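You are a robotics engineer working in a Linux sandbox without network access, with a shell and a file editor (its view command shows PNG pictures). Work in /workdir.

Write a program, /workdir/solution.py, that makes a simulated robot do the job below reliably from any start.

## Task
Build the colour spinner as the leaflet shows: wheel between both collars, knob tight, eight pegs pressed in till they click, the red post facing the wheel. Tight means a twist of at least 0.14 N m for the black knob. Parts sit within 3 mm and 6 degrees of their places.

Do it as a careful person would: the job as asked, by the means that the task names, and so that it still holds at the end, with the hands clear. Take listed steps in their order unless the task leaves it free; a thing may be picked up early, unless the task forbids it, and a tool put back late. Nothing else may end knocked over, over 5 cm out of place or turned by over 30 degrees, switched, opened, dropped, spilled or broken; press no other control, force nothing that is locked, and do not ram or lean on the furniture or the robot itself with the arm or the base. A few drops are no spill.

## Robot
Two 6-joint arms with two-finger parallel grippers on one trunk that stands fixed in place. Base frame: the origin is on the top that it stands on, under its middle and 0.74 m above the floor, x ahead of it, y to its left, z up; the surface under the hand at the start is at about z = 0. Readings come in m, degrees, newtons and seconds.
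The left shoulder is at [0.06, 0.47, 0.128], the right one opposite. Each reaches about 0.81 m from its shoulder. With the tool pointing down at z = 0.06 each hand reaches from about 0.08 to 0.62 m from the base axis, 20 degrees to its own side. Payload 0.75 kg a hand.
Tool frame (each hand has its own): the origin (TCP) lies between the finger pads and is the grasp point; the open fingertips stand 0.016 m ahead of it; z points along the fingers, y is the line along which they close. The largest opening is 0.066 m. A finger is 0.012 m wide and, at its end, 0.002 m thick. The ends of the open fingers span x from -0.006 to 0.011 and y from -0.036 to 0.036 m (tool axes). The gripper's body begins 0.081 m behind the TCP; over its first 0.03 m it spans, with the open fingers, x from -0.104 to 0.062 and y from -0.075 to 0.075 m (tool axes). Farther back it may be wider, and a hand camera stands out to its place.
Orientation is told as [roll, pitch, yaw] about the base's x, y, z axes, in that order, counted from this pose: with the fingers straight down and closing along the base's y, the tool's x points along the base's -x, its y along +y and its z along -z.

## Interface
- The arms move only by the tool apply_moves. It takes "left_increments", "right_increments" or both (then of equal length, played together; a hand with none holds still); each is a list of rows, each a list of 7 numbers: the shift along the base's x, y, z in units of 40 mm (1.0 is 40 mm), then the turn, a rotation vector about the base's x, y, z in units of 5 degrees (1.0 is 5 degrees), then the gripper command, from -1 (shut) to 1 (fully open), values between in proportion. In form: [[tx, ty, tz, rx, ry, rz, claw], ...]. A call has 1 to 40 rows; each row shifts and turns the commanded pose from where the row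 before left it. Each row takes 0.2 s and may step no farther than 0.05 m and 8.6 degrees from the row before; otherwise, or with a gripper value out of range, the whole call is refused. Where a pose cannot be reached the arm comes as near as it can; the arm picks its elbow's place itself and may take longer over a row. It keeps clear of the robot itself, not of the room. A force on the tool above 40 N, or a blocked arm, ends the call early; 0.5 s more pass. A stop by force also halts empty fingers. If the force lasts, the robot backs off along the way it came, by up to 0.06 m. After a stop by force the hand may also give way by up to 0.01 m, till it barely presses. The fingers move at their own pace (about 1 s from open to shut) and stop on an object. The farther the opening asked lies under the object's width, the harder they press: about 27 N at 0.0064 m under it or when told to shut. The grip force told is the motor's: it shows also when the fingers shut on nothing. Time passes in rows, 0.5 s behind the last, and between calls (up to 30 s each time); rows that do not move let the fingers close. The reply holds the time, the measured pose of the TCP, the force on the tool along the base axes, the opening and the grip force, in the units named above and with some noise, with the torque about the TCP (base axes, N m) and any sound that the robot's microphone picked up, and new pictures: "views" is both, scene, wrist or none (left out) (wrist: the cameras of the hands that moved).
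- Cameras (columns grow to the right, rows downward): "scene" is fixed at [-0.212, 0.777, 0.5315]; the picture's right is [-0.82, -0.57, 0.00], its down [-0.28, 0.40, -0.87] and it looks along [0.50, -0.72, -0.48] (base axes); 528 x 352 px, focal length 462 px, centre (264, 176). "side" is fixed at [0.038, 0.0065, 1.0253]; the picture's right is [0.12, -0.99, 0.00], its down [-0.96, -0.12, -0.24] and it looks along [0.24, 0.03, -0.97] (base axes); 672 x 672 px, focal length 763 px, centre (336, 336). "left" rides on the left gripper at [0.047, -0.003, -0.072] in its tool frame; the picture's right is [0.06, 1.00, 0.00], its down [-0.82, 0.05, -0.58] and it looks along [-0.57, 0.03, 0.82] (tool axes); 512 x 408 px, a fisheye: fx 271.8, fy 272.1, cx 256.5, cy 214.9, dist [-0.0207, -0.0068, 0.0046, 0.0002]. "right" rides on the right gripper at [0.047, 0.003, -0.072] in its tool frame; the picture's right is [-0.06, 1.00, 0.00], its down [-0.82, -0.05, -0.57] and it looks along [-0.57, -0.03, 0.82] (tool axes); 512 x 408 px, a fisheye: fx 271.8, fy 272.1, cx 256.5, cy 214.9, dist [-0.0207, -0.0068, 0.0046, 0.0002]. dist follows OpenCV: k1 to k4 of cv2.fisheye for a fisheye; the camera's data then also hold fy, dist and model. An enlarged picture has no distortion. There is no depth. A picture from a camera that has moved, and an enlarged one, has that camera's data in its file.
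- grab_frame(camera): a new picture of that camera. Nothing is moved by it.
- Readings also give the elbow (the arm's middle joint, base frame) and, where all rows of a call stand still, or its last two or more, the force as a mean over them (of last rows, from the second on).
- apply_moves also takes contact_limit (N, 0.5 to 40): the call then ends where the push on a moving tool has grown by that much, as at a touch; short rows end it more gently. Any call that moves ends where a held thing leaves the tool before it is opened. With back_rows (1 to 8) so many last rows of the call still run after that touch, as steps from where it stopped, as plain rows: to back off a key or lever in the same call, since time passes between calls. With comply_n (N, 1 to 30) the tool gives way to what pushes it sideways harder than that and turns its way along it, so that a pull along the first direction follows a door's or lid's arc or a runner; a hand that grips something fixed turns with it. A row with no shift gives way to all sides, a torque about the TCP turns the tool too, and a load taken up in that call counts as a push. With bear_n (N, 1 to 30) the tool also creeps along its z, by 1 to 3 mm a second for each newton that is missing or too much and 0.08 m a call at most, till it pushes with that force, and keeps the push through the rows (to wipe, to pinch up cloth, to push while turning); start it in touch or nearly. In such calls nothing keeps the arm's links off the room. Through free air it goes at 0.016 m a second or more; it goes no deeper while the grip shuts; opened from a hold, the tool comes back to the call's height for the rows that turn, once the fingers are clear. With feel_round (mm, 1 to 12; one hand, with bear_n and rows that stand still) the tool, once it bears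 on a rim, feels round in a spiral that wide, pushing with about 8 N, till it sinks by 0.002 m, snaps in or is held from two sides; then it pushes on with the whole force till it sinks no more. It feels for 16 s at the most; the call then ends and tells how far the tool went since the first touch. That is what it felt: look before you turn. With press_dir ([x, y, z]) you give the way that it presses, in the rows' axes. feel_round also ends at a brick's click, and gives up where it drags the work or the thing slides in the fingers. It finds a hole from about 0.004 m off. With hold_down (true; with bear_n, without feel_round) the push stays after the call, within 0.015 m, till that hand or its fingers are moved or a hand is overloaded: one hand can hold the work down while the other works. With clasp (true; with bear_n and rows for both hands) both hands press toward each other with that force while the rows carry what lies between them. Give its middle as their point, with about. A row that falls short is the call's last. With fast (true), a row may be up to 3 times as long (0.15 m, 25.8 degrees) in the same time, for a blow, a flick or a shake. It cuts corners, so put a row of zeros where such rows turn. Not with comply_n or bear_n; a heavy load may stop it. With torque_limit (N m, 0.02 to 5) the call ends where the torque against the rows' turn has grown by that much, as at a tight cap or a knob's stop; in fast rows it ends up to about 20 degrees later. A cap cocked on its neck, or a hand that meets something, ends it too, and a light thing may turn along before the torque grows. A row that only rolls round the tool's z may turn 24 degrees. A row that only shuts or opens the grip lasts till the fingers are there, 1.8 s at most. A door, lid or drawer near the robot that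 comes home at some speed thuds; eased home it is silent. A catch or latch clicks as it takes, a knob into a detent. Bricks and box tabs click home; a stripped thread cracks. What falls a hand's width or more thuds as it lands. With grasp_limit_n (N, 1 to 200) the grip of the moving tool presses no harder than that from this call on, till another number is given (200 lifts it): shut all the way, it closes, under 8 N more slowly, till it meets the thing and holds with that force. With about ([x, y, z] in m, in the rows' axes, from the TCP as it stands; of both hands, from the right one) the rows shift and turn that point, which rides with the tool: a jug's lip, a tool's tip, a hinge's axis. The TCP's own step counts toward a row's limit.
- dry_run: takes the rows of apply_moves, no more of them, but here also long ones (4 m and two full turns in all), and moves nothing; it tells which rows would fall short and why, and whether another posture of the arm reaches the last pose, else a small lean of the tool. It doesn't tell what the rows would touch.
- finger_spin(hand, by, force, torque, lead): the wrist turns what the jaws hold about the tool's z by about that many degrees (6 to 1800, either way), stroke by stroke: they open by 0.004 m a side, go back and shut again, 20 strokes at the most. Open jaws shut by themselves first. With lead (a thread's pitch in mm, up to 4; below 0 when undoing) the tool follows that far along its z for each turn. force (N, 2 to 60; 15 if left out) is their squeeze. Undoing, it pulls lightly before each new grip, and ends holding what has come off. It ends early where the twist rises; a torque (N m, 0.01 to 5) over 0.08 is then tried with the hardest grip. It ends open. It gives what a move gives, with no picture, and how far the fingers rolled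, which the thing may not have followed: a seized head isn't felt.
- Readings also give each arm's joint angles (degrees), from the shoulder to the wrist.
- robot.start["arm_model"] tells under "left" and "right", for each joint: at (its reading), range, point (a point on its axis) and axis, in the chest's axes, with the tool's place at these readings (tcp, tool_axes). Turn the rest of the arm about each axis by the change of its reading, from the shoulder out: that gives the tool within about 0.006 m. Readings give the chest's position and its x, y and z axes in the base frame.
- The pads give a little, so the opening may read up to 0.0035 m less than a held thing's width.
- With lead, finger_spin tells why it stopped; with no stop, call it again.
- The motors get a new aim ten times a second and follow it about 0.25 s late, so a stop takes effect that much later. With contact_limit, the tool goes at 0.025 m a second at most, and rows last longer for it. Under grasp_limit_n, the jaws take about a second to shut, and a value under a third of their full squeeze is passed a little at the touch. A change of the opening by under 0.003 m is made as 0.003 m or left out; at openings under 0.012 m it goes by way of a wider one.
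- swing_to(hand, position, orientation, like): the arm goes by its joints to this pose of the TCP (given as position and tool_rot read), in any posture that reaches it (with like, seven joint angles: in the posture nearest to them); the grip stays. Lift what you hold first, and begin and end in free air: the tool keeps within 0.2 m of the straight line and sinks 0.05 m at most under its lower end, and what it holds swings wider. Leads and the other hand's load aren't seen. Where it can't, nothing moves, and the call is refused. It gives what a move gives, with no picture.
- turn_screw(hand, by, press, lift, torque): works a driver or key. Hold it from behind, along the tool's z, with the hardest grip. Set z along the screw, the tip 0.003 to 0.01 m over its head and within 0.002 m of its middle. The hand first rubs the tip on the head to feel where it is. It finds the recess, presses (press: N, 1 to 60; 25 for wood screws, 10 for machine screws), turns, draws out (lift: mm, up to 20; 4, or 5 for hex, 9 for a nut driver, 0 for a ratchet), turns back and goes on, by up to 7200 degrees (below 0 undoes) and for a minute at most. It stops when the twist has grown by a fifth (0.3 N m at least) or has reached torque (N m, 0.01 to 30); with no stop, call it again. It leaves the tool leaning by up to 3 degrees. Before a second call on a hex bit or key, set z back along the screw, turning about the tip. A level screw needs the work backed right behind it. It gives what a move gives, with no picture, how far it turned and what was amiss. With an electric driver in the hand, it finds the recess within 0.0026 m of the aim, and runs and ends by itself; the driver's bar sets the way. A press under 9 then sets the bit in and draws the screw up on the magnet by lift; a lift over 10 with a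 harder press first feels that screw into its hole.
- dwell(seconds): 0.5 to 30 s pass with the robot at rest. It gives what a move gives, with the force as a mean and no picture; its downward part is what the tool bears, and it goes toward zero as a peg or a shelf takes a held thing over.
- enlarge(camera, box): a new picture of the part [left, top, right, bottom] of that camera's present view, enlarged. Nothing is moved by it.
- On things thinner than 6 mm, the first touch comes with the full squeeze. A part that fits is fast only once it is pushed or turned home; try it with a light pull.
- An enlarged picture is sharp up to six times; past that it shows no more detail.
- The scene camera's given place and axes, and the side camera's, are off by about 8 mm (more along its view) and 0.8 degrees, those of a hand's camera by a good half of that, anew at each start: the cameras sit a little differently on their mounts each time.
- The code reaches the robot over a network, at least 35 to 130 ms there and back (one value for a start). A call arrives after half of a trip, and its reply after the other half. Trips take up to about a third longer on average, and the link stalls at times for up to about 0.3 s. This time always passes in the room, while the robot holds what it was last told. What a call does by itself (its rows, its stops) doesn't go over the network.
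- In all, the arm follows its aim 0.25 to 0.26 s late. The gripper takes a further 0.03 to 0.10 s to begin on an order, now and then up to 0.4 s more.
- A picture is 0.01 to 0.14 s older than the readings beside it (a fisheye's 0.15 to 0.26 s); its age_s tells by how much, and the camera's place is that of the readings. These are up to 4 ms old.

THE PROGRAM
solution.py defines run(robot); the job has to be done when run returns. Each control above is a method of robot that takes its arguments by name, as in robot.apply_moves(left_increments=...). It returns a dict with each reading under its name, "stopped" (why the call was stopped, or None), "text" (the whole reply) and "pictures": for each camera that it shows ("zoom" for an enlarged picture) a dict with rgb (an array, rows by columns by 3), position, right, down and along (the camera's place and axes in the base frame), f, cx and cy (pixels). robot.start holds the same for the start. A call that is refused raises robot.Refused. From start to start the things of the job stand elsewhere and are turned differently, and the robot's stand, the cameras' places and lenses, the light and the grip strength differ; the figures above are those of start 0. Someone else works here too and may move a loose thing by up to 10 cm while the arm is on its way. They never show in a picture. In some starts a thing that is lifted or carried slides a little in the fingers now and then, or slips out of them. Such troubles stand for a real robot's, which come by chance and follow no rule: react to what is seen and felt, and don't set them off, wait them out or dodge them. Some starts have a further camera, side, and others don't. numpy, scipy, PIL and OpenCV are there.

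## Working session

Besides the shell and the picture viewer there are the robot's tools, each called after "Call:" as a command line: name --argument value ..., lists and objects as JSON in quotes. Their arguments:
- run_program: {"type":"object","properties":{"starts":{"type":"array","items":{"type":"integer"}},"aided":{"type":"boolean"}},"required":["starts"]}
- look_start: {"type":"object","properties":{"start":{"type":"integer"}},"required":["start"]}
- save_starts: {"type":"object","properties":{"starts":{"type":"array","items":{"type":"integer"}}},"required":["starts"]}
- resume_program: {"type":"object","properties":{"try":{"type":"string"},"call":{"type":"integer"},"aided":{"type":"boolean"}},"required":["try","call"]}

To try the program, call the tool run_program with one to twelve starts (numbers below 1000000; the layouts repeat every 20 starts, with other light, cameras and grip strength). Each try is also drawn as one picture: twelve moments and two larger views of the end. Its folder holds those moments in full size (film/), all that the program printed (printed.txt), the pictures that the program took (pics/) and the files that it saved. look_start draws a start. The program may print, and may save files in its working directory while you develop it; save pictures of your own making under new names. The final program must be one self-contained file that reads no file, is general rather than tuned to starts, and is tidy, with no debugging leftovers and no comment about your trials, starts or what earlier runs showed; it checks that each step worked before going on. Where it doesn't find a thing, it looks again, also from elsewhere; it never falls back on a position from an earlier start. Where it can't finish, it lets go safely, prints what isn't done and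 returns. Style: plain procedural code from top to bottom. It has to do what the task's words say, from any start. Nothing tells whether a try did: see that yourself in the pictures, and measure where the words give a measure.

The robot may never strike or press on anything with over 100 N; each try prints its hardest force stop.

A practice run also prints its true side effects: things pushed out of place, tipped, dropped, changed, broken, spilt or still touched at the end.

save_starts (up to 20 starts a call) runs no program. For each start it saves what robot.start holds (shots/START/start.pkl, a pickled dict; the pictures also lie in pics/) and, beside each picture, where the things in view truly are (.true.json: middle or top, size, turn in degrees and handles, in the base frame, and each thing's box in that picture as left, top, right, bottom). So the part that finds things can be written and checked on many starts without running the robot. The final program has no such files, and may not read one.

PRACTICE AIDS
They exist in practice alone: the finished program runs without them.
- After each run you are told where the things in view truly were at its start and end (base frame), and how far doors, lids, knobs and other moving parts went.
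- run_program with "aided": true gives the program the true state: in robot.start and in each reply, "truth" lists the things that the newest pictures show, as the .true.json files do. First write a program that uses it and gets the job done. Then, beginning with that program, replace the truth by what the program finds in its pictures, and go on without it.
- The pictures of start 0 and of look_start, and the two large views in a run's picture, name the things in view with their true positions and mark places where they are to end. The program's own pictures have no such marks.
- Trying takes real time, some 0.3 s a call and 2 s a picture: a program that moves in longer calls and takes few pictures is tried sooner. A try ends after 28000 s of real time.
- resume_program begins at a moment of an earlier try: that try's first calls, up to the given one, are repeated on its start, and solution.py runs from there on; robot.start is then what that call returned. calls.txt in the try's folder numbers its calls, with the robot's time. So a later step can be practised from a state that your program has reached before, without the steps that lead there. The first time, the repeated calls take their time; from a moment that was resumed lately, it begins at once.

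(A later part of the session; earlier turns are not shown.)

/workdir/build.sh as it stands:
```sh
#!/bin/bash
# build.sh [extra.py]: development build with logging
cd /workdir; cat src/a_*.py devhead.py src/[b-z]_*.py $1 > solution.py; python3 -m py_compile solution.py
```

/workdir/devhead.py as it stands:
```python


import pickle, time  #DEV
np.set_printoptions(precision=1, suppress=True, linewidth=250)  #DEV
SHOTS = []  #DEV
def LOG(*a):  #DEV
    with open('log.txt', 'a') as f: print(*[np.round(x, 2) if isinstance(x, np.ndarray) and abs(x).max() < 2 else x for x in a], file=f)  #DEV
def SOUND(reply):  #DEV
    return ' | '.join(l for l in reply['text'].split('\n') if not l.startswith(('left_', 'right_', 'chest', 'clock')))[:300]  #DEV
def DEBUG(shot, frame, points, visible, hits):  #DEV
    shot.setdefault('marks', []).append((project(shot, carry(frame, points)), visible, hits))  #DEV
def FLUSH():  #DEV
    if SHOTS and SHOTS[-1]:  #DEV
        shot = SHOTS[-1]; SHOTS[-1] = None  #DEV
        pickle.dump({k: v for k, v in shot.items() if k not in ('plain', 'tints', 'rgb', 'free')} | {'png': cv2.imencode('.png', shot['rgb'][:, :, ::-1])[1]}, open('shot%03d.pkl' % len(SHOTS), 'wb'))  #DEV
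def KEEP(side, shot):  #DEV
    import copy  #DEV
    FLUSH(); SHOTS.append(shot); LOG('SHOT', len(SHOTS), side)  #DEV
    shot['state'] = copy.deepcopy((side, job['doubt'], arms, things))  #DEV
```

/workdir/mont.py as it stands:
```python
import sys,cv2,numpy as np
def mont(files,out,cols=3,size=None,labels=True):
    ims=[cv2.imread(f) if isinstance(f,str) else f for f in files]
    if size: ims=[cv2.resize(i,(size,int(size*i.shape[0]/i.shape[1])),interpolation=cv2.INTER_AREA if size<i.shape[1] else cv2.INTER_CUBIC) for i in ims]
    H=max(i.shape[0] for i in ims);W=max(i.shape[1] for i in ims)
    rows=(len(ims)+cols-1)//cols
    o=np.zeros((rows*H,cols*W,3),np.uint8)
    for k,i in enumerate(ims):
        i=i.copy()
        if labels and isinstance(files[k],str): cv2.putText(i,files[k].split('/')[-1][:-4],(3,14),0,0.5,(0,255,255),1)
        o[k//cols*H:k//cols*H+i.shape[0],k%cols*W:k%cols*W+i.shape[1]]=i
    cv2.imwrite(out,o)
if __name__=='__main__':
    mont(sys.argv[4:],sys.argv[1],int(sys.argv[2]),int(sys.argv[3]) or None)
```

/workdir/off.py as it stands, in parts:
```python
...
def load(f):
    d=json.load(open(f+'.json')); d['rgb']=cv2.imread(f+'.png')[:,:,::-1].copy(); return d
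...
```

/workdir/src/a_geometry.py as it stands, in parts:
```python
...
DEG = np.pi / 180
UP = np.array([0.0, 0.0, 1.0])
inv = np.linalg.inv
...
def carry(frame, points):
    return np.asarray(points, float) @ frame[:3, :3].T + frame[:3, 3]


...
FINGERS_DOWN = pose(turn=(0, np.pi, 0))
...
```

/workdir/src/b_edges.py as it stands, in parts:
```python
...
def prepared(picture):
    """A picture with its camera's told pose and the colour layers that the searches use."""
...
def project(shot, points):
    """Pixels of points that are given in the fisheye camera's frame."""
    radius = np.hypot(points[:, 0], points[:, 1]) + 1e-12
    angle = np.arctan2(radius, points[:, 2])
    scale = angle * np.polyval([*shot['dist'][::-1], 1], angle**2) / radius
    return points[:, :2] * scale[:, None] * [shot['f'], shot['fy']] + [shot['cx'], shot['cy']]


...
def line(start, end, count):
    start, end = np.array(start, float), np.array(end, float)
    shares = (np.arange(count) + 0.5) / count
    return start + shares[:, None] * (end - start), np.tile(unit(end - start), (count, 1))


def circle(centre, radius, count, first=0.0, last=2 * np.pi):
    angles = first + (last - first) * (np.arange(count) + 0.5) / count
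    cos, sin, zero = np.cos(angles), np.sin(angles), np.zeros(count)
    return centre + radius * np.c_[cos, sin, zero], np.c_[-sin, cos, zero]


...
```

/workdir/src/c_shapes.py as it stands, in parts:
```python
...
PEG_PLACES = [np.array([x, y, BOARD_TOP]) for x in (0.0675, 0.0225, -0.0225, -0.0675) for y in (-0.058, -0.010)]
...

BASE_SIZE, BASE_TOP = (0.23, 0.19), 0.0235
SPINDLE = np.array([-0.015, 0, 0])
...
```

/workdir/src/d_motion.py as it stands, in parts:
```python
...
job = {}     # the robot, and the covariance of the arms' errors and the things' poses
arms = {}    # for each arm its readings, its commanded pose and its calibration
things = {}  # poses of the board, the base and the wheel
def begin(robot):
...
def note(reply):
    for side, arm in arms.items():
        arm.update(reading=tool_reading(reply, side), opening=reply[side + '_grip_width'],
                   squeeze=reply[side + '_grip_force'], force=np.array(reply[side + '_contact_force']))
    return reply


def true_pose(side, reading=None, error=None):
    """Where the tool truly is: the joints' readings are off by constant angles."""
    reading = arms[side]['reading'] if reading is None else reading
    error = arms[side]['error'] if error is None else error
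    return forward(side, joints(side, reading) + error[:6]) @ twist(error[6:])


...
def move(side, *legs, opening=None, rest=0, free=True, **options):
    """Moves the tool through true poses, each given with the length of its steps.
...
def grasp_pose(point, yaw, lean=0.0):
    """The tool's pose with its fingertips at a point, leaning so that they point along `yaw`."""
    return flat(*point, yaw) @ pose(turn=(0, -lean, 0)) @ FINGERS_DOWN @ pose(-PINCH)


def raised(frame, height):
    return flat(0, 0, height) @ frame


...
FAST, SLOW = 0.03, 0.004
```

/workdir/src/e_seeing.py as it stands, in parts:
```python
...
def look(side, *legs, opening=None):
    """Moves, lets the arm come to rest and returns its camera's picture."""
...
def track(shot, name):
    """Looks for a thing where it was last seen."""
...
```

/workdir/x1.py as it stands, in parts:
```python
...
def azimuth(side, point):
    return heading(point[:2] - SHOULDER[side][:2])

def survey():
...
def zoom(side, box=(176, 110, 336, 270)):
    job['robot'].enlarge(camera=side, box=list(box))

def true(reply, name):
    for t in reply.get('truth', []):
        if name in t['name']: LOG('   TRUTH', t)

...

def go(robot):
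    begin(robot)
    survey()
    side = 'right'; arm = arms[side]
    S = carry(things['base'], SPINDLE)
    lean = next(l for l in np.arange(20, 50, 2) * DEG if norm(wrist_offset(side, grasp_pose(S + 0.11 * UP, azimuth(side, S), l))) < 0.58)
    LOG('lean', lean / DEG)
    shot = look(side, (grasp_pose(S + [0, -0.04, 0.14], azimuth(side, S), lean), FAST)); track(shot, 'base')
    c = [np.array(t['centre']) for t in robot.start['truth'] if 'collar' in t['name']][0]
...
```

```bash
cd /workdir && cut -c1-330 runs/008_start0/log.txt; python3 mont.py v/a.png 3 512 runs/008_start0/pics/*zoom.png
```

```text
  move r 1.8 [ 314.3 -170.2  293.8] miss [-1.4 -0.2  8.3] [ 0.3 -0.8 -0.6 -0.3 -0.   0.1] dq [  8.6  11.1 -16.5   4.5   8.4  10.1] F [-2.2 -2.6 -2.4] w 0.0659 0.1 right joints allow a turn about the tool's z of: [120.0, -220.0]
SHOT 1 right
fingers right [-6.5  1.1  7.7] 1.0
see board 0.90 233 [0.9 0.8 5.6] [-4.1  1.2 -3.1] at [ 283.5 -140.7    0.2] -85.2 err [ 1.6 -0.1  0.  -3.7 -1.9 -1.4]
  move r 4.4 [ 294.3 -143.4  177.4] miss [-0.3 -1.3  0.6] [ 0.  -0.4  0.4 -0.2 -0.3  0.3] dq [  9.6  -4.2  28.7  -9.8 -29.1  20.3] F [3.  2.4 0.5] w 0.0659 0.1 right joints allow a turn about the tool's z of: [100.0, -240.0]
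SHOT 2 right
see board 0.93 188 [ 1.3  5.1 -0.3] [-1.2 -1.  -0.5] at [ 292.  -133.3   -0.1] -87.7 err [ 2.1 -0.1  0.1 -4.1 -3.1  1.3]
  move r 8.4 [ 286.1 -132.2  155.2] miss [-0.4 -0.4 -1. ] [-0.7  0.3 -0.1  1.6  0.6 -1.4] dq [ -5.4  -3.9   9.6  15.3 -14.3 -91.7] F [ 1.   1.5 -0.4] w 0.0659 0.1 right joints allow a turn about the tool's z of: [200.0, -150.0]
SHOT 3 right
see board 0.90 176 [-1.1  2.4  1.2] [ 0.4  0.3 -0.2] at [ 291.6 -134.6   -0.1] -88.3 err [ 2.3 -0.2  0.4 -4.5 -2.9  2.1]
  move l 11.7 [335.4 358.4 296.1] miss [-0.3 -1.6 10.6] [ 0.1 -0.3 -1.8 -0.7  1.  -0. ] dq [ 33.  -31.2  28.2  -2.2   7.2  32.2] F [ 2.4 -1.8  0.1] w 0.0659 0.1 left joints allow a turn about the tool's z of: [190.0, -150.0]
SHOT 4 left
fingers left [-1.5  0.3 -1.4] 0.9791666666666666
see wheel 0.99 176 [-0.4  2.1 -0.5] [ 0.6  0.1 -1.9] at [328.9 414.1   5.9] -13.4 err [ 0.2 -0.1 -0.1 -0.6  0.  -0.4]
  move l 14.9 [336.1 408.6 186.8] miss [-1.2  1.8  4.4] [ 1.1 -0.4 -0.5 -1.2  1.1  1.6] dq [ 10.8 -11.2  33.3  -2.  -34.9  54.3] F [ 1.7 -0.1  2. ] w 0.0659 0.1 left joints allow a turn about the tool's z of: [140.0, -210.0]
SHOT 5 left
see wheel 1.00 134 [-4.9  1.4 -1.8] [ 1.9 -0.1 -0.6] at [321.2 407.3   5.8] -11.0 err [ 0.4 -0.2 -0.3 -2.   0.5 -2.9]
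  move l 18.9 [337.3 420.5 166.7] miss [0.9 0.2 4.4] [-0.5 -1.2  0.5  1.  -0.9  0.6] dq [-11.3   0.7   5.   21.6  -5.1 -94.6] F [ 2.2 -1.3  1.1] w 0.0659 0.0 left joints allow a turn about the tool's z of: [230.0, -110.0]
SHOT 6 left
see wheel 1.00 113 [-3.6  0.9  0. ] [0.5 0.7 0.3] at [321.  406.8   5.9] -9.2 err [ 0.5 -0.2 -0.2 -1.9  0.2 -4.6]
  move l 22.3 [317.2 117.  283.2] miss [ 1.5 -3.  -2.2] [-0.2  0.3 -0.1  0.2 -0.7 -1. ] dq [-32.2  40.8 -73.6 -19.7  45.9  10.2] F [-2.9  4.1 -2.4] w 0.0659 0.1 left joints allow a turn about the tool's z of: [220.0, -120.0]
SHOT 7 left
see base 0.89 177 [1.  1.1 0.8] [0.  0.1 2.6] at [294.7 138.    0.3] -93.4 err [ 0.4 -0.2 -0.2 -1.9  0.2 -4.7]
  move l 25.6 [301.  125.4 174.9] miss [-0.2 -0.1 -1.6] [ 0.4  0.5 -0.5 -0.9  0.7  0.7] dq [ -3.2  -8.9  33.7   5.1 -28.1  61.8] F [ 2.7 -2.6  0.8] w 0.0659 0.1 left joints allow a turn about the tool's z of: [160.0, -180.0]
SHOT 8 left
see base 0.95 151 [-0.1  0.1  0.1] [0.1 0.1 0. ] at [294.9 138.3   0.3] -93.3 err [ 0.5 -0.1 -0.3 -2.   0.2 -4.8]
  move l 29.2 [306.4 142.8 156.1] miss [-1.6  0.5 -0.1] [-0.8 -0.7  1.   1.4 -1.  -1. ] dq [  1.8  -1.7   5.9   0.6  -4.8 -78.4] F [ 1.1 -3.2  1.3] w 0.0659 0.0 left joints allow a turn about the tool's z of: [240.0, -100.0]
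SHOT 9 left
see base 0.93 142 [ 0.4 -0.  -0.2] [0.  0.1 0. ] at [295.  137.8   0.2] -93.2 err [ 0.5 -0.1 -0.2 -2.   0.1 -4.8]
  move l 31.8 [254.7 400.9 240.2] miss [0.6 1.  4.1] [ 0.9  0.2 -0.9 -0.6  0.8  0.9] dq [ 33.6 -39.4  25.5  -1.1  14.6  51.5] F [ 1.8 -1.2  1.5] w 0.0659 0.1 left joints allow a turn about the tool's z of: [180.0, -160.0]
lean 32.0
  move r 34.6 [290.6 108.1 154.4] miss [-3.3  0.1 -1.5] [ 0.2 -0.4  1.1  0.4 -0.8 -0.1] dq [ 14.5  32.9 -44.9  -6.1  -6.9  19.9] F [-2.  -4.3 -2. ] w 0.0659 0.1 right joints allow a turn about the tool's z of: [180.0, -170.0]
SHOT 10 right
see base 0.92 121 [-1.3 -1.   1.1] [ 0.1 -0.1  1.8] at [297.6 138.8   0.3] -92.3 err [ 1.9 -0.   0.3 -4.4 -3.   2.6]
  move r 38.2 [ 337.  -107.7   69.1] miss [-0.  -0.5 -0.5] [-0.3  0.   0.1  1.2 -0.1 -1.3] dq [-14.9 -25.   57.   -1.4 -31.9   1.5] F [-0.2  0.5  1.3] w 0.0422 0.1 right joints allow a turn about the tool's z of: [180.0, -170.0]
SHOT 11 right
see board 0.77 78 [-0.2  0.7  0.1] [-0.   0.  -0.1] at [ 294.3 -135.3   -0.9] -89.2 err [ 2.  -0.1  0.4 -4.5 -3.1  2.6]
collar [ 344.2 -105.3   14. ] 0.975
  move r 40.8 [ 340.2 -108.5   35.8] miss [-1.1  1.1 -0.2] [-0.   0.1 -0.2  1.4  0.4 -1.9] dq [-0.5  4.3  1.6  0.1 -5.9 -0.5] F [0.  0.2 0.5] w 0.0422 0.2 right joints allow a turn about the tool's z of: [180.0, -170.0]
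SHOT 12 right
collar [ 0.1  0.2 -0.1  0.6 -0.1 -0. ] 0.95
  move r 43.1 [ 340.2 -108.1   35.7] miss [ 0.1  0.4 -0.2] [-0.   0.   0.2  0.3 -0.5  0.1] dq [0. 0. 0. 0. 0. 0.] F [0.  0.4 2.8] w 0.0226 27.6 right joints allow a turn about the tool's z of: [180.0, -170.0]
held [ 7.5 -1.6 20.9]
  move r 45.1 [ 342.1 -107.8   60.3] miss [1.  1.5 0.6] [ 0.1  0.2 -0.4 -0.2  0.1  0.2] dq [ 0.  -3.  -1.3 -1.9  4.4  2.1] F [ 1.7 -0.2 -1.8] w 0.0226 26.6 right joints allow a turn about the tool's z of: [180.0, -170.0]
SHOT 13 right
held [ 6.6 -0.2 21.8] 0.9824561403508771 world [ 345.9 -103.2   38.3] [-0.6  0.  57.3]
   TRUTH {'name': 'brass collar', 'centre': [0.341, -0.101, 0.045], 'size': [0.024, 0.024, 0.012], 'yaw': -91.0, 'tilt': 0, 'foot_top_z': [0.038, 0.051]}
   TRUTH {'name': 'brass collar', 'centre': [0.34, -0.157, 0.02], 'size': [0.024, 0.024, 0.012], 'yaw': -90.0, 'tilt': 0, 'foot_top_z': [0.014, 0.026]}
  move r 50.2 [296.7 148.3 128.8] miss [1.  0.1 6.4] [ 0.1 -0.7  0.2 -0.8 -0.4  0.8] dq [ 17.2  35.  -71.8  -0.7  36.9   1.3] F [2.6 2.8 0.9] w 0.0226 26.4 right joints allow a turn about the tool's z of: [170.0, -170.0]
SHOT 14 right
held [ 6.6 -0.1 22. ] 0.9122807017543859 world [299.2 154.2 106.7] [-0.9 -0.8 57.3]
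see base 0.86 102 [0.3 0.1 0.4] [-0.2  0.1  0.1] at [297.8 138.5   0.1] -92.0 err [ 2.   0.   0.3 -4.6 -3.1  2.5]
  move r 51.4 [296.8 145.8 111.4] miss [ 0.8 -2.1 -7.8] [-0.1  0.1  1.2 -0.1 -0.7  0.3] dq [-0.2  0.5  0.6  0.8 -0.3 -0.8] F [0.  0.8 0.9] w 0.0226 27.4 right joints allow a turn about the tool's z of: [170.0, -170.0]
  move r 52.6 [297.5 147.6 123.9] miss [ 1.3 -0.3  4.6] [-0.1  0.  -0.9 -0.   0.8  0.2] dq [ 0.1 -0.1 -1.2  0.1  0.7 -0.3] F [-0.6 -2.6 -1.5] w 0.0226 27.2 right joints allow a turn about the tool's z of: [170.0, -170.0]
  move r 53.6 [295.3 148.2 118.3] miss [-0.7  0.3 -1. ] [ 0.1  0.1  0.1 -0.2 -0.1  0.3] dq [ 0.1 -0.   0.9  0.  -0.8 -0.2] F [1.8 3.6 0.8] w 0.0226 27.7 right joints allow a turn about the tool's z of: [170.0, -170.0]
  move r 54.4 [295.9 149.4 124.3] miss [-0.2  1.6  5. ] [ 0.   0.2 -1.1  0.1  0.7 -0.4] dq [-0.1 -0.1 -0.1  0.2  0.1 -0.3] F [ 0.6  0.4 -0.2] w 0.0226 27.1 right joints allow a turn about the tool's z of: [170.0, -170.0]
  move r 55.4 [295.9 147.7 113.4] miss [-0.  -0.2 -5.8] [ 0.   0.1  1.  -0.  -1.  -0.1] dq [-0.  -0.2  1.1 -0.1 -0.7  0.4] F [ 1.9  5.4 -0.3] w 0.0226 26.9 right joints allow a turn about the tool's z of: [170.0, -170.0]
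  move r 56.4 [296.6 147.  120.5] miss [ 0.5 -0.9  1.2] [-0.  -0.1 -0.2 -0.2  0.4  0. ] dq [-0.  -0.1 -1.   0.   1.   0.1] F [-0.9 -1.6 -1.4] w 0.0226 27.2 right joints allow a turn about the tool's z of: [170.0, -170.0]
  move r 57.1 [295.2 147.7 115.2] miss [-0.8 -0.1 -4. ] [-0.   0.1  0.6  0.3 -0.5  0. ] dq [ 0.   0.1  0.2  0.2 -0.4 -0. ] F [ 2.2  7.3 -0.8] w 0.0226 27.1 right joints allow a turn about the tool's z of: [170.0, -170.0]
  move r 58.1 [296.7 147.5 120.8] miss [ 0.6 -0.4  1.5] [-0.   0.  -0.3 -0.2  0.4  0.2] dq [ 0.  -0.1 -0.6 -0.3  0.5 -0. ] F [ 0.4  0.8 -1.8] w 0.0226 26.8 right joints allow a turn about the tool's z of: [170.0, -170.0]
  move r 59.3 [296.9 147.6 121.2] miss [0.2 0.1 0.4] [-0.  -0.1  0.   0.  -0.1 -0. ] dq [0. 0. 0. 0. 0. 0.] F [ 1.   1.3 -1.4] w 0.0226 26.6 right joints allow a turn about the tool's z of: [170.0, -170.0]
SHOT 15 right
held [ 6.5 -0.1 22.1] 0.8947368421052632 world [299.2 153.3  99. ] [-0.2 -0.3 57.3]
see base 0.76 85 [ 0.  -0.1  0.5] [-0.1  0.1  0. ] at [297.9 138.7   0.1] -92.0 err [ 2.   0.1  0.2 -4.6 -3.1  2.5]
   TRUTH {'name': 'brass collar', 'centre': [0.297, 0.155, 0.104], 'size': [0.024, 0.024, 0.012], 'yaw': -76.0, 'tilt': 0, 'foot_top_z': [0.098, 0.11]}
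   TRUTH {'name': 'brass collar', 'centre': [0.34, -0.157, 0.02], 'size': [0.024, 0.024, 0.012], 'yaw': -90.0, 'tilt': 0, 'foot_top_z': [0.014, 0.026]}
  move r 60.6 [296.2 146.7 108.6] miss [ 0.1 -1.3 -3.7] [-0.  -0.1  0.8 -0.1 -0.4  0.1] dq [ 0.   0.1  1.5  0.2 -1.5 -0.1] F [0.  0.8 0.9] w 0.0226 27.5 right joints allow a turn about the tool's z of: [170.0, -170.0]
  move r 61.4 [296.5 147.2 105.2] miss [ 0.4 -0.7 -1.1] [-0.  -0.1  0.4 -0.1 -0.2  0. ] dq [ 0.   0.2  0.2  0.1 -0.6 -0.1] F [-0.9 -0.2  1.6] w 0.0226 26.8 right joints allow a turn about the tool's z of: [170.0, -170.0]
  move r 62.3 [296.  147.3  98.5] miss [-0.2 -0.6 -1.7] [-0.   0.1  0.1 -0.   0.1 -0.1] dq [ 0.   0.2  0.5  0.1 -0.8 -0. ] F [-0.5 -1.6  2.1] w 0.0226 27.8 right joints allow a turn about the tool's z of: [170.0, -170.0]
  move r 63.3 [296.1 147.1  92. ] miss [-0.  -0.8 -2.2] [-0.1 -0.   0.4  0.2 -0.3 -0.1] dq [ 0.   0.1  0.8  0.  -1.1  0.1] F [ 0.  -1.   1.9] w 0.0226 27.1 right joints allow a turn about the tool's z of: [170.0, -170.0]
  move r 64.4 [295.7 147.   80.6] miss [-0.5 -0.9 -1.6] [-0.   0.1  0.1  0.1  0.2 -0.2] dq [ 0.1  0.4  1.1 -0.2 -1.7  0.1] F [ 0.6 -2.1  1.5] w 0.0226 27.1 right joints allow a turn about the tool's z of: [170.0, -170.0]
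  move r 65.8 [295.7 147.   64.9] miss [-0.4 -0.9 -2.3] [ 0.   0.1  0.2 -0.   0.1 -0.2] dq [ 0.   0.6  1.6 -0.1 -2.5  0.2] F [ 0.9 -1.   1.2] w 0.0226 27.0 right joints allow a turn about the tool's z of: [170.0, -170.0]
  move r 67.2 [295.8 146.7  49.3] miss [-0.2 -1.3 -3. ] [-0.  -0.1  0.7 -0.  -0.5 -0.3] dq [-0.   0.7  1.3  0.  -2.3  0.2] F [0.3 0.3 1.1] w 0.0226 26.4 right joints allow a turn about the tool's z of: [170.0, -170.0]
  move r 68.3 [295.7 146.6  48.8] miss [-0.1 -0.1 -0.5] [ 0.   0.1 -0.1 -0.   0.1  0. ] dq [0. 0. 0. 0. 0. 0.] F [0.6 0.4 0.4] w 0.0226 26.5 right joints allow a turn about the tool's z of: [170.0, -170.0]
SHOT 16 right
held [ 6.9 -0.1 21.6] 0.7192982456140351 world [297.8 151.7  26.8] [ 0.5  1.2 57.3]
lost base 0.5932203389830508 35
  move r 70.2 [296.  146.4  48.5] miss [ 0.3 -0.2 -0.4] [ 0.1 -0.   0.1 -0.4 -0.1  0.4] dq [0. 0. 0. 0. 0. 0.] F [-0.4 -1.5  0.6] w 0.0396 0.1 right joints allow a turn about the tool's z of: [170.0, -170.0]
clock: 70.2
left_position: [0.254, 0.407, 0.2381]
left_tool_rot: [1.5, 0.4, -5.3]
left_contact_force: [-0.1, -0.2, -0.2]
left_mean force: [0.42, -0.33, 0.08]
left_moment: [-0.01, -0.03, 0.01]
left_grip_width: 0.0659
left_grip_force: 0.0
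left_joint angles: [19.3, -28.9, 0.0, 115.4, -1.4, 94.3, 13.8]
left_elbow: [-0.028, 0.501, 0.4191]
right_position: [0.3036, 0.1351, 0.0458]
right_tool_rot: [3.2, -28.8, 66.8]
right_contact_force: [-0.4, -1.5, 0.6]
right_mean force: [-0.13, -0.77, 0.85]
right_moment: [0.01, -0.01, 0.0]
right_grip_width: 0.0396
right_grip_force: 0.1
right_joint angles: [67.1, 48.1, 0.0, 54.1, 4.0, 49.1, -2.4]
right_elbow: [0.1618, -0.2279, 0.284]
right joints allow a turn about the tool's z of: [170.0, -170.0]
chest position: [0.0, -0.0, 0.1279]
chest axes: [[1.0, 0.0, 0.0], [0.0, 1.0, 0.0], [0.0, 0.0, 1.0]]
  move r 73.2 [295.7 147.1 125.6] miss [-0.2  0.6 -2.8] [ 0.   0.2  0.1  0.  -0.3  0.1] dq [ -0.   -2.5 -10.6   0.1  13.2  -0.1] F [ 0.9  0.7 -2. ] w 0.0396 0.0 right joints allow a turn about the tool's z of: [170.0, -170.0]
SHOT 17 right
see base 0.90 103 [-0.   0.1  0.2] [-0.1  0.1  0.1] at [298.  138.8   0.1] -91.9 err [ 2.   0.1  0.2 -4.6 -3.1  2.5]
   TRUTH {'name': 'brass collar', 'centre': [0.296, 0.154, 0.03], 'size': [0.024, 0.024, 0.012], 'yaw': -76.0, 'tilt': 0, 'foot_top_z': [0.024, 0.036]}
   TRUTH {'name': 'brass collar', 'centre': [0.34, -0.157, 0.02], 'size': [0.024, 0.024, 0.012], 'yaw': -90.0, 'tilt': 0, 'foot_top_z': [0.014, 0.026]}
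```

View /workdir/v/a.png

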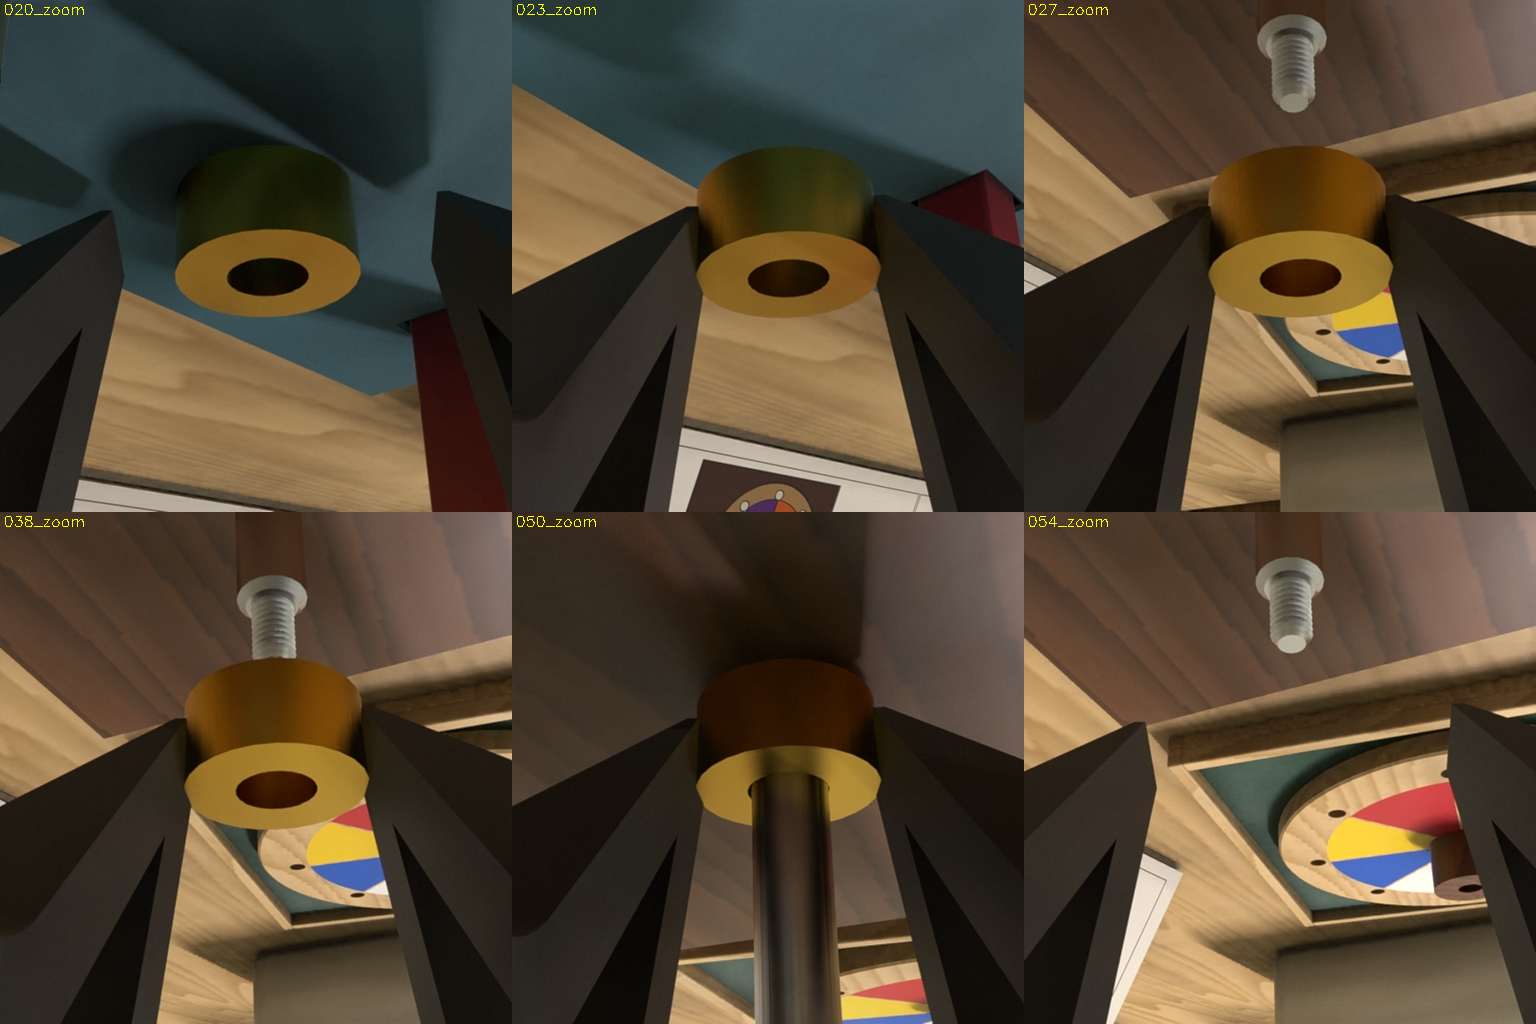

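```bash
cd /workdir && sed -i 's/(0.23, 0.19), 0.0235/(0.23, 0.19), 0.024/' src/c_shapes.py && cat > t14.py <<'E'
from dev import *
im=np.full((1000,1800,3),255,np.uint8)
for row,h in enumerate(('right','left')):
 for c,st in zip(((0,0,255),(0,150,0),(255,0,0)),(0,3,9)):
  out,pics,tr=pickle.load(open(f'runs/006_start{st}/data.pkl','rb'))
  B=[o for o in out if o[0]=='B' and o[1]==h]; C=np.array([o[2][-1] for o in B])/DEG; Q=np.array([o[3] for o in B])/DEG; c0=C[7]
  for j in range(6):
    x0=j*300+150; y0=row*500+250; s=80
    cv2.line(im,(x0-140,y0),(x0+140,y0),(200,200,200)); cv2.line(im,(x0,y0-240),(x0,y0+240),(200,200,200)); cv2.line(im,(x0-140,y0+140),(x0+140,y0-140),(200,200,200))
    P=np.int32(np.c_[x0+s*(C[:,j]-c0[j]),y0-s*(Q[:,j]-c0[j])]); cv2.polylines(im,[P],False,c,1,cv2.LINE_AA)
    for p in P: cv2.circle(im,tuple(int(v) for v in p),2,c,-1)
cv2.imwrite('v/a.png',im)
E
python3 t14.py
```

```text
(no output)
```

View /workdir/v/a.png

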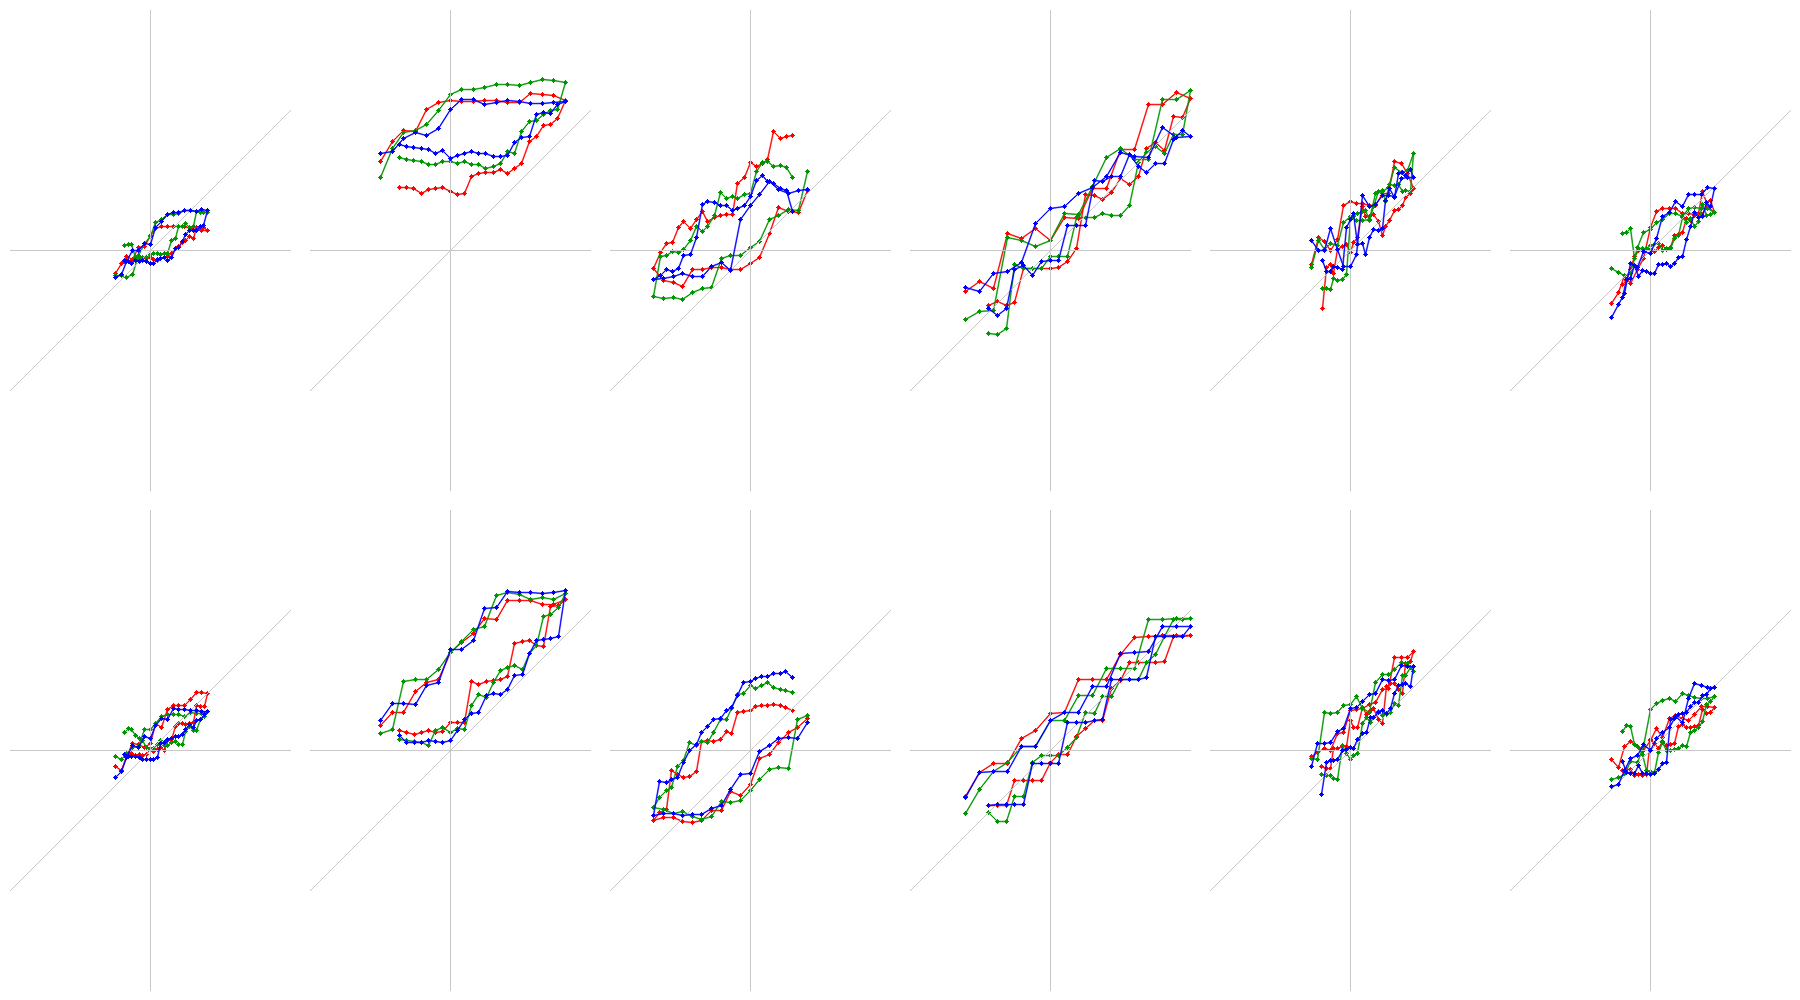

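```bash
cd /workdir && python3 - <<'E'
s=open('x1.py').read()
head=s[:s.index('def go(robot)')]
head=head.replace("job['robot'].enlarge(camera=side, box=list(box))","r = job['robot'].enlarge(camera=side, box=list(box)); d = dict(r['pictures']['zoom']); d['camera'] = true_pose(side) @ arms[side]['mount'] @ inv(SHOTS[-1]['told']) @ prepared(d)['told']; d['things'] = dict(things); d['tool'] = true_pose(side); ZOOMS.append(d); pickle.dump(ZOOMS, open('zooms.pkl', 'wb'))")
open('xhead.py','w').write('\nZOOMS = []\n'+head)
open('x2.py','w').write('\nZOOMS = []\n'+head+'''
def zoom_at(side, point, half=60):
    u = project(SHOTS[-1], carry(inv(true_pose(side) @ arms[side]['mount']), [point]))[0]
    u = np.clip(u, half, [512 - half, 408 - half]); zoom(side, [int(v) for v in (*(u - half), *(u + half))])

def go(robot):
    begin(robot)
    for side, arm in arms.items():
        goal = arm['reading']; goal = raised(goal, 0.01)
        note(robot.swing_to(hand=side, position=list(goal[:3, 3]), orientation=list(Rotation.from_matrix((goal @ FINGERS_DOWN)[:3, :3]).as_euler('xyz', degrees=True)))); arm['command'] = goal
    survey()
    side = 'right'; arm = arms[side]
    T = {t['name']: np.array(t['centre']) for t in robot.start['truth']}
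    k = T['black knob']
    for d, yaw, lean in (((-.02, -.02, .035), 35, 45), ((0.02, 0, .05), 0, -20), ((0.0, -0.04, .03), 70, 40)):
        shot = look(side, (grasp_pose(k + d + 0.04 * UP, yaw * DEG, lean * DEG), FAST), (grasp_pose(k + d, yaw * DEG, lean * DEG), .01)); track(shot, 'board'); zoom_at(side, k)
    k = T['red marker post']
    for d, yaw, lean in (((0.01, -.05, .05), 85, 40), ((0.03, 0, .1), 20, -20)):
        shot = look(side, (grasp_pose(k + d + 0.04 * UP, yaw * DEG, lean * DEG), FAST), (grasp_pose(k + d, yaw * DEG, lean * DEG), .01)); track(shot, 'board'); zoom_at(side, k + [0, 0, .02], 100)
    place = lambda: carry(things['board'], PEG_PLACES[0])
    G = lambda h: grasp_pose(place() + h * UP, azimuth(side, place()), 25 * DEG)
    shot = look(side, (G(0.13), FAST), (G(0.05), FAST), opening=0.03); track(shot, 'board')
    shot = look(side, (G(0.03), .01), (G(0.009), SLOW)); track(shot, 'board'); zoom_at(side, place() + .008 * UP)
    move(side, opening=0, rest=6)
    shot = look(side, (G(0.03), SLOW)); track(shot, 'board'); zoom_at(side, place() + .02 * UP)
    true(robot.grab_frame(camera=side), 'peg')
    for z in (.019, .015, .012, .009, .006, .003, 0, -.005):
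        move(side, (G(z), SLOW), free=False)
    move(side, (G(.009), SLOW), free=False)
    move(side, opening=0.03, rest=5)
    shot = look(side, (G(0.06), .01))
''')
d=open('devhead.py').read().replace("('left_', 'right_', 'chest', 'clock')","('left', 'right', 'chest', 'clock')"); open('devhead.py','w').write(d)
E
./build.sh x2.py
```

```text
(no output)
```

Call:
run_program --starts '[9]' --aided true

```text
start 9: the program ran to its end; ended at 88 s after 40 calls; force stops 0; side effects: none; picture: runs/009_start9/film.png
truly, at the start (base frame, m): spindle base middle [0.312, 0.131, 0.046], turned 173.0 degrees; brass collar middle [0.34, -0.103, 0.02], turned -90.0 degrees; colour wheel middle [0.341, 0.408, 0.022], turned -96.0 degrees; brass collar middle [0.34, -0.157, 0.02], turned -90.0 degrees; red marker post middle [0.358, -0.046, 0.045], turned -180.0 degrees; black knob middle [0.321, -0.224, 0.028], turned -63.0 degrees; white peg middle [0.28, -0.065, 0.02], turned -90.0 degrees; white peg middle [0.28, -0.11, 0.02], turned -90.0 degrees; white peg middle [0.28, -0.155, 0.02], turned -90.0 degrees; white peg middle [0.28, -0.2, 0.02], turned -90.0 degrees; white peg middle [0.232, -0.065, 0.02], turned -90.0 degrees; white peg middle [0.232, -0.11, 0.02], turned -90.0 degrees; white peg middle [0.232, -0.155, 0.02], turned -90.0 degrees; white peg middle [0.232, -0.2, 0.02], turned -90.0 degrees; peg board middle [0.29, -0.133, 0.007], turned -90.0 degrees; colour spinner leaflet middle [0.574, 0.249, 0.133], turned -91.0 degrees
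truly, at the end (base frame, m): spindle base middle [0.312, 0.131, 0.046], turned 173.0 degrees; brass collar middle [0.34, -0.103, 0.02], turned -90.0 degrees; colour wheel middle [0.341, 0.408, 0.022], turned -96.0 degrees; brass collar middle [0.34, -0.157, 0.02], turned -90.0 degrees; red marker post middle [0.357, -0.046, 0.045], turned -180.0 degrees; black knob middle [0.322, -0.224, 0.028], turned -63.0 degrees; white peg middle [0.28, -0.066, 0.02], turned -90.0 degrees; white peg middle [0.28, -0.111, 0.02], turned -90.0 degrees; white peg middle [0.28, -0.156, 0.02], turned -90.0 degrees; white peg middle [0.281, -0.201, 0.02], turned -90.0 degrees; white peg middle [0.232, -0.066, 0.02], turned -90.0 degrees; white peg middle [0.232, -0.111, 0.02], turned -90.0 degrees; white peg middle [0.232, -0.156, 0.02], turned -90.0 degrees; white peg middle [0.232, -0.201, 0.02], turned -93.0 degrees; peg board middle [0.29, -0.133, 0.007], turned -90.0 degrees; wheel tray middle [0.341, 0.408, 0.007], turned -96.0 degrees
```

```bash
cd /workdir && cut -c1-230 runs/009_start9/log.txt | grep -v "SHOT\|TRUTH.*tilt': 0, 'foot_top_z': .0.006" | tail -42; python3 mont.py v/a.png 4 500 runs/009_start9/pics/*zoom.png
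```

```text
see wheel 0.98 175 [ 0.9 -1.7  0.4] [0.9 0.5 0.9] at [338.  416.1   6. ] -5.3 err [ 0.3 -0.1 -0.  -0.7 -0.5  0.3]
  move l 16.4 [347.1 407.8 181.6] miss [ 0.6 -1.1 -0.9] [-0.2  0.2 -0.1 -0.1 -0.1 -0.2] dq [ 11.6  -9.5  29.8  -2.6 -33.6  54. ] F [ 2.3 -0.3  1.2] w 0.0659 0.0 
see wheel 1.00 145 [ 2.  -4.3 -2.1] [ 0.4  1.1 -0.1] at [346.  409.5   5.8] -6.6 err [ 0.6 -0.3 -0.2 -1.2 -1.2  2. ]
  move l 20.6 [346.  423.7 162.5] miss [ 0.4  1.3 -0.1] [ 0.3  0.  -0.  -0.1 -0.   0.5] dq [ -9.8   0.2   4.6  19.8  -2.8 -96.9] F [3.  0.4 0.4] w 0.0659 0.1 
see wheel 1.00 128 [-0.6 -0.2  0.1] [0.1 0.1 0.1] at [345.7 409.2   5.8] -6.3 err [ 0.6 -0.3 -0.1 -1.3 -1.3  1.8]
  move l 24.0 [313.2 120.1 286.7] miss [-2.4  0.1  1.2] [-0.4 -0.4  0.4  0.4 -0.1 -0.3] dq [-33.9  37.9 -71.6 -18.6  45.    8.3] F [-3.3  3.1 -2.9] w 0.0659 0.1 
see base 0.90 179 [-0.6 -0.7  0.8] [-0.1  0.  -1.3] at [318.9 132.    0.3] 172.8 err [ 0.6 -0.2 -0.1 -1.3 -1.4  1.6]
  move l 27.6 [327.2 120.3 174.8] miss [ 1.6  0.5 -1.4] [ 0.1  0.2 -0.1  0.2 -0.   0. ] dq [ -0.8  -4.4  27.7   4.9 -27.   62.3] F [-0.5 -0.3  1.2] w 0.0659 0.0 
see base 0.90 153 [ 0.1 -0.2 -0.1] [-0.1  0.  -0. ] at [318.5 131.7   0.2] 172.8 err [ 0.6 -0.2 -0.2 -1.3 -1.3  1.6]
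  move l 31.1 [331.6 135.2 157. ] miss [-0.6 -1.3  0.7] [ 0.   0.  -0.2 -0.4  0.1  0.4] dq [  2.   -1.5   5.8  -0.3  -4.3 -77.8] F [ 1.4 -3.7  0.1] w 0.0659 0.0 
see base 0.90 130 [ 0.2  0.5 -0.2] [-0.  -0.1 -0. ] at [318.4 131.    0.1] 172.8 err [ 0.5 -0.2 -0.2 -1.3 -1.4  1.6]
  move l 33.8 [254.5 400.9 238.7] miss [0.5 0.9 2.7] [ 0.1  0.  -0.5  0.2  0.5 -0.4] dq [ 30.8 -43.9  32.    0.6  12.   49.2] F [ 1.7 -0.3  0.5] w 0.0659 0.0 
  move r 41.1 [ 292.5 -251.    76.1] miss [-1.6 -2.  -1. ] [-0.1 -0.3  0.3  1.8  0.  -1.6] dq [ -4.6 -19.3  50.3 -91.  -51.3 116.5] F [0.6 0.8 0.7] w 0.0659 0.0 
see board 0.71 140 [ 0.7 -0.8  0.6] [-0.3  0.1  0.1] at [ 286.7 -135.9    0.2] -89.9 err [ 0.8 -0.2  0.  -2.3  0.9 -1.5]
  move r 46.4 [ 352.1 -225.7   89.5] miss [ 1.9 -1.7 -2.2] [-0.1  0.2  0.1 -0.6 -0.4  0.6] dq [-15.3  36.3 -59.9  95.2  74.8 -62.5] F [0.3 0.2 0.9] w 0.0659 0.0 
see board 0.71 89 [-0.9 -0.7  0.9] [-0.  -0.   0.1] at [ 286.9 -134.1    0.5] -89.7 err [ 0.9 -0.  -0.2 -2.3  0.9 -1.5]
  move r 52.5 [ 319.  -271.4   72.2] miss [ 0.5 -0.5 -0.6] [-0.1  0.2 -0.2 -0.5  0.2  0.2] dq [ -14.2  -29.    50.7   50.2  -51.  -130.9] F [ 0.7 -0.1  1.2] w 0.0659 0.0 
see board 0.87 150 [-0.2  0.1  0.3] [0.1 0.1 0. ] at [ 286.8 -134.     0.6] -89.7 err [ 0.9 -0.  -0.2 -2.3  0.9 -1.5]
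  move r 56.2 [ 366.6 -103.5  109.1] miss [-0.7 -0.3 -0.8] [-0.1 -0.   0.2  0.5 -0.  -0.5] dq [ 18.9  20.4 -34.9 -15.1   6.1  22. ] F [0.8 0.8 0.8] w 0.0659 0.0 
see board 0.72 75 [ 0.1 -0.3 -0.1] [ 0.  -0.1  0. ] at [ 286.7 -134.     0.6] -89.7 err [ 0.9 -0.  -0.2 -2.3  0.9 -1.5]
  move r 61.7 [373.5 -69.1 148.1] miss [-0.9 -0.7  1.6] [ 0.1 -5.3 10.  -1.  -5.3 -0.9] dq [  9.4  47.2 -96.6 -34.   87.1 110.8] F [2.2 1.3 0.8] w 0.0659 0.1 
see board 0.88 153 [0.  0.3 0.2] [-0.   0.   0.1] at [ 286.7 -133.8    0.6] -89.6 err [ 0.9  0.  -0.2 -2.3  0.9 -1.5]
  move r 66.8 [ 226.3 -204.3   79.6] miss [-1.1  0.2 -1.2] [ 0.   0.4 -0.4  0.5  0.8  1. ] dq [  9.4 -67.9 117.9 -11.1 -91.6 -32.9] F [-0.5 -0.3  1.3] w 0.0299 0.1 
see board 0.77 140 [0.  0.3 0.4] [-0.  0. -0.] at [ 286.9 -134.     0.8] -89.7 err [ 0.9  0.  -0.2 -2.3  0.9 -1.5]
  move r 69.8 [ 225.9 -202.1   39.6] miss [-1.7  2.4 -0.3] [ 0.3  0.3 -0.3  0.8  0.3 -0.4] dq [ -0.    6.    4.2  -0.6 -11.   -0.8] F [0.  1.  1.2] w 0.0299 0.0 
see board 0.79 115 [0.3 0.2 0.3] [-0.  0.  0.] at [ 287.  -134.1    0.9] -89.6 err [ 0.9  0.  -0.2 -2.3  0.9 -1.5]
  move r 72.1 [ 227.7 -203.    39.5] miss [ 1.6 -1.  -0.3] [ 0.   0.1 -0.  -1.7 -0.1  2. ] dq [0. 0. 0. 0. 0. 0.] F [ 0.3 -0.9  2.2] w 0.0112 32.7 
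  move r 74.4 [ 229.8 -203.1   63. ] miss [2.  1.4 1.9] [-0.1  0.1 -0.5 -0.4  0.2  0.6] dq [-0.4 -3.9 -1.4  1.   5.1 -1.7] F [ 0.1  1.  -1.2] w 0.0112 32.8 
see board 0.68 87 [-0.1  0.3  0.2] [-0. -0.  0.] at [ 287.2 -134.2    1. ] -89.7 err [ 0.9  0.  -0.2 -2.3  0.9 -1.6]
   TRUTH {'name': 'white peg', 'centre': [0.234, -0.2, 0.043], 'size': [0.013, 0.013, 0.028], 'yaw': -90.0, 'tilt': 1, 'foot_top_z': [0.029, 0.057]}
   TRUTH {'name': 'peg board', 'centre': [0.29, -0.133, 0.007], 'size': [0.22, 0.17, 0.014], 'yaw': -90.0, 'tilt': 0, 'foot_top_z': [0.0, 0.014]}
  move r 76.0 [ 228.6 -205.5   48.7] miss [ 0.6 -0.8 -1.4] [-0.1  0.3 -0.  -0.3  0.   0.3] dq [ 0.1  1.7  1.4  0.4 -2.9 -0.6] F [ 0.8 -0.2  1.6] w 0.0112 32.7 
  move r 76.9 [ 228.6 -204.6   44.6] miss [ 0.7  0.1 -1.6] [-0.2  0.4 -0.1  0.4 -0.1 -0.7] dq [ 0.1  0.4  0.3  0.3 -1.  -0.3] F [-0.2  1.2  2.1] w 0.0112 32.9 
  move r 77.7 [ 228.6 -204.6   41.7] miss [ 0.7  0.1 -1.5] [-0.2  0.4 -0.   0.5 -0.2 -0.8] dq [ 0.2  0.1  0.3 -0.4 -0.6  0.7] F [1.  1.4 1.2] w 0.0112 33.0 
  move r 78.4 [ 228.8 -204.6   39.6] miss [ 0.8  0.1 -0.6] [-0.   0.2  0.  -0.4 -0.3  0.2] dq [ 0.2  0.1  0.3 -0.5 -0.5  0.8] F [0.3 1.1 1.9] w 0.0112 32.9 
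  move r 79.2 [ 229.3 -203.6   39.5] miss [1.4 1.1 2.3] [ 0.1 -0.3 -0.1 -0.9 -0.1  0.8] dq [ 0.   0.4  0.2  0.4 -0.5 -0.1] F [-2.3 -4.6 13.8] w 0.0112 32.9 
  move r 80.1 [ 229.7 -202.7   38.8] miss [1.8 1.9 4.7] [ 0.  -0.7 -0.1 -0.5 -0.4  0.5] dq [-0.1  0.8  0.3  0.8 -0.7 -0.8] F [-4.9 -5.8 18.7] w 0.0112 33.4 
  move r 81.3 [ 229.8 -202.3   38.4] miss [1.9 2.4 7.3] [ 0.  -1.2 -0.  -0.4 -0.2  0.2] dq [-0.   1.3  0.3  0.5 -0.4 -0.5] F [-6.5 -7.9 22.1] w 0.0115 33.3 
  move r 82.7 [ 231.1 -200.8   36.5] miss [ 3.3  3.9 10.4] [-0.2 -1.6 -0.3  0.7 -0.  -0.8] dq [-0.   2.2  0.4  0.3 -1.  -0.1] F [-5.1 -6.3 22.9] w 0.0115 33.5 
  move r 84.0 [ 229.3 -203.3   41.5] miss [1.4 1.4 1.3] [ 0.1  0.  -0.3 -0.9  0.1  1.1] dq [ 0.2 -1.  -0.7 -0.6  3.6  0.7] F [ 0.9  1.1 -2. ] w 0.0115 32.5 
  move r 85.8 [ 228.6 -204.2   41.7] miss [-0.8 -0.8  0.2] [ 0.  -0.1 -0.   0.2  0.5 -0.2] dq [0. 0. 0. 0. 0. 0.] F [ 1.1 -0.6 -2. ] w 0.0306 0.0 
  move r 88.1 [ 228.1 -205.2   91.7] miss [ 0.1 -0.5  0.5] [ 0.2 -0.1 -0.1 -0.8  0.2  1.2] dq [-0.1 -7.6 -4.5  0.9 12.1 -1. ] F [ 1.1 -1.  -2.1] w 0.0306 0.0 
```

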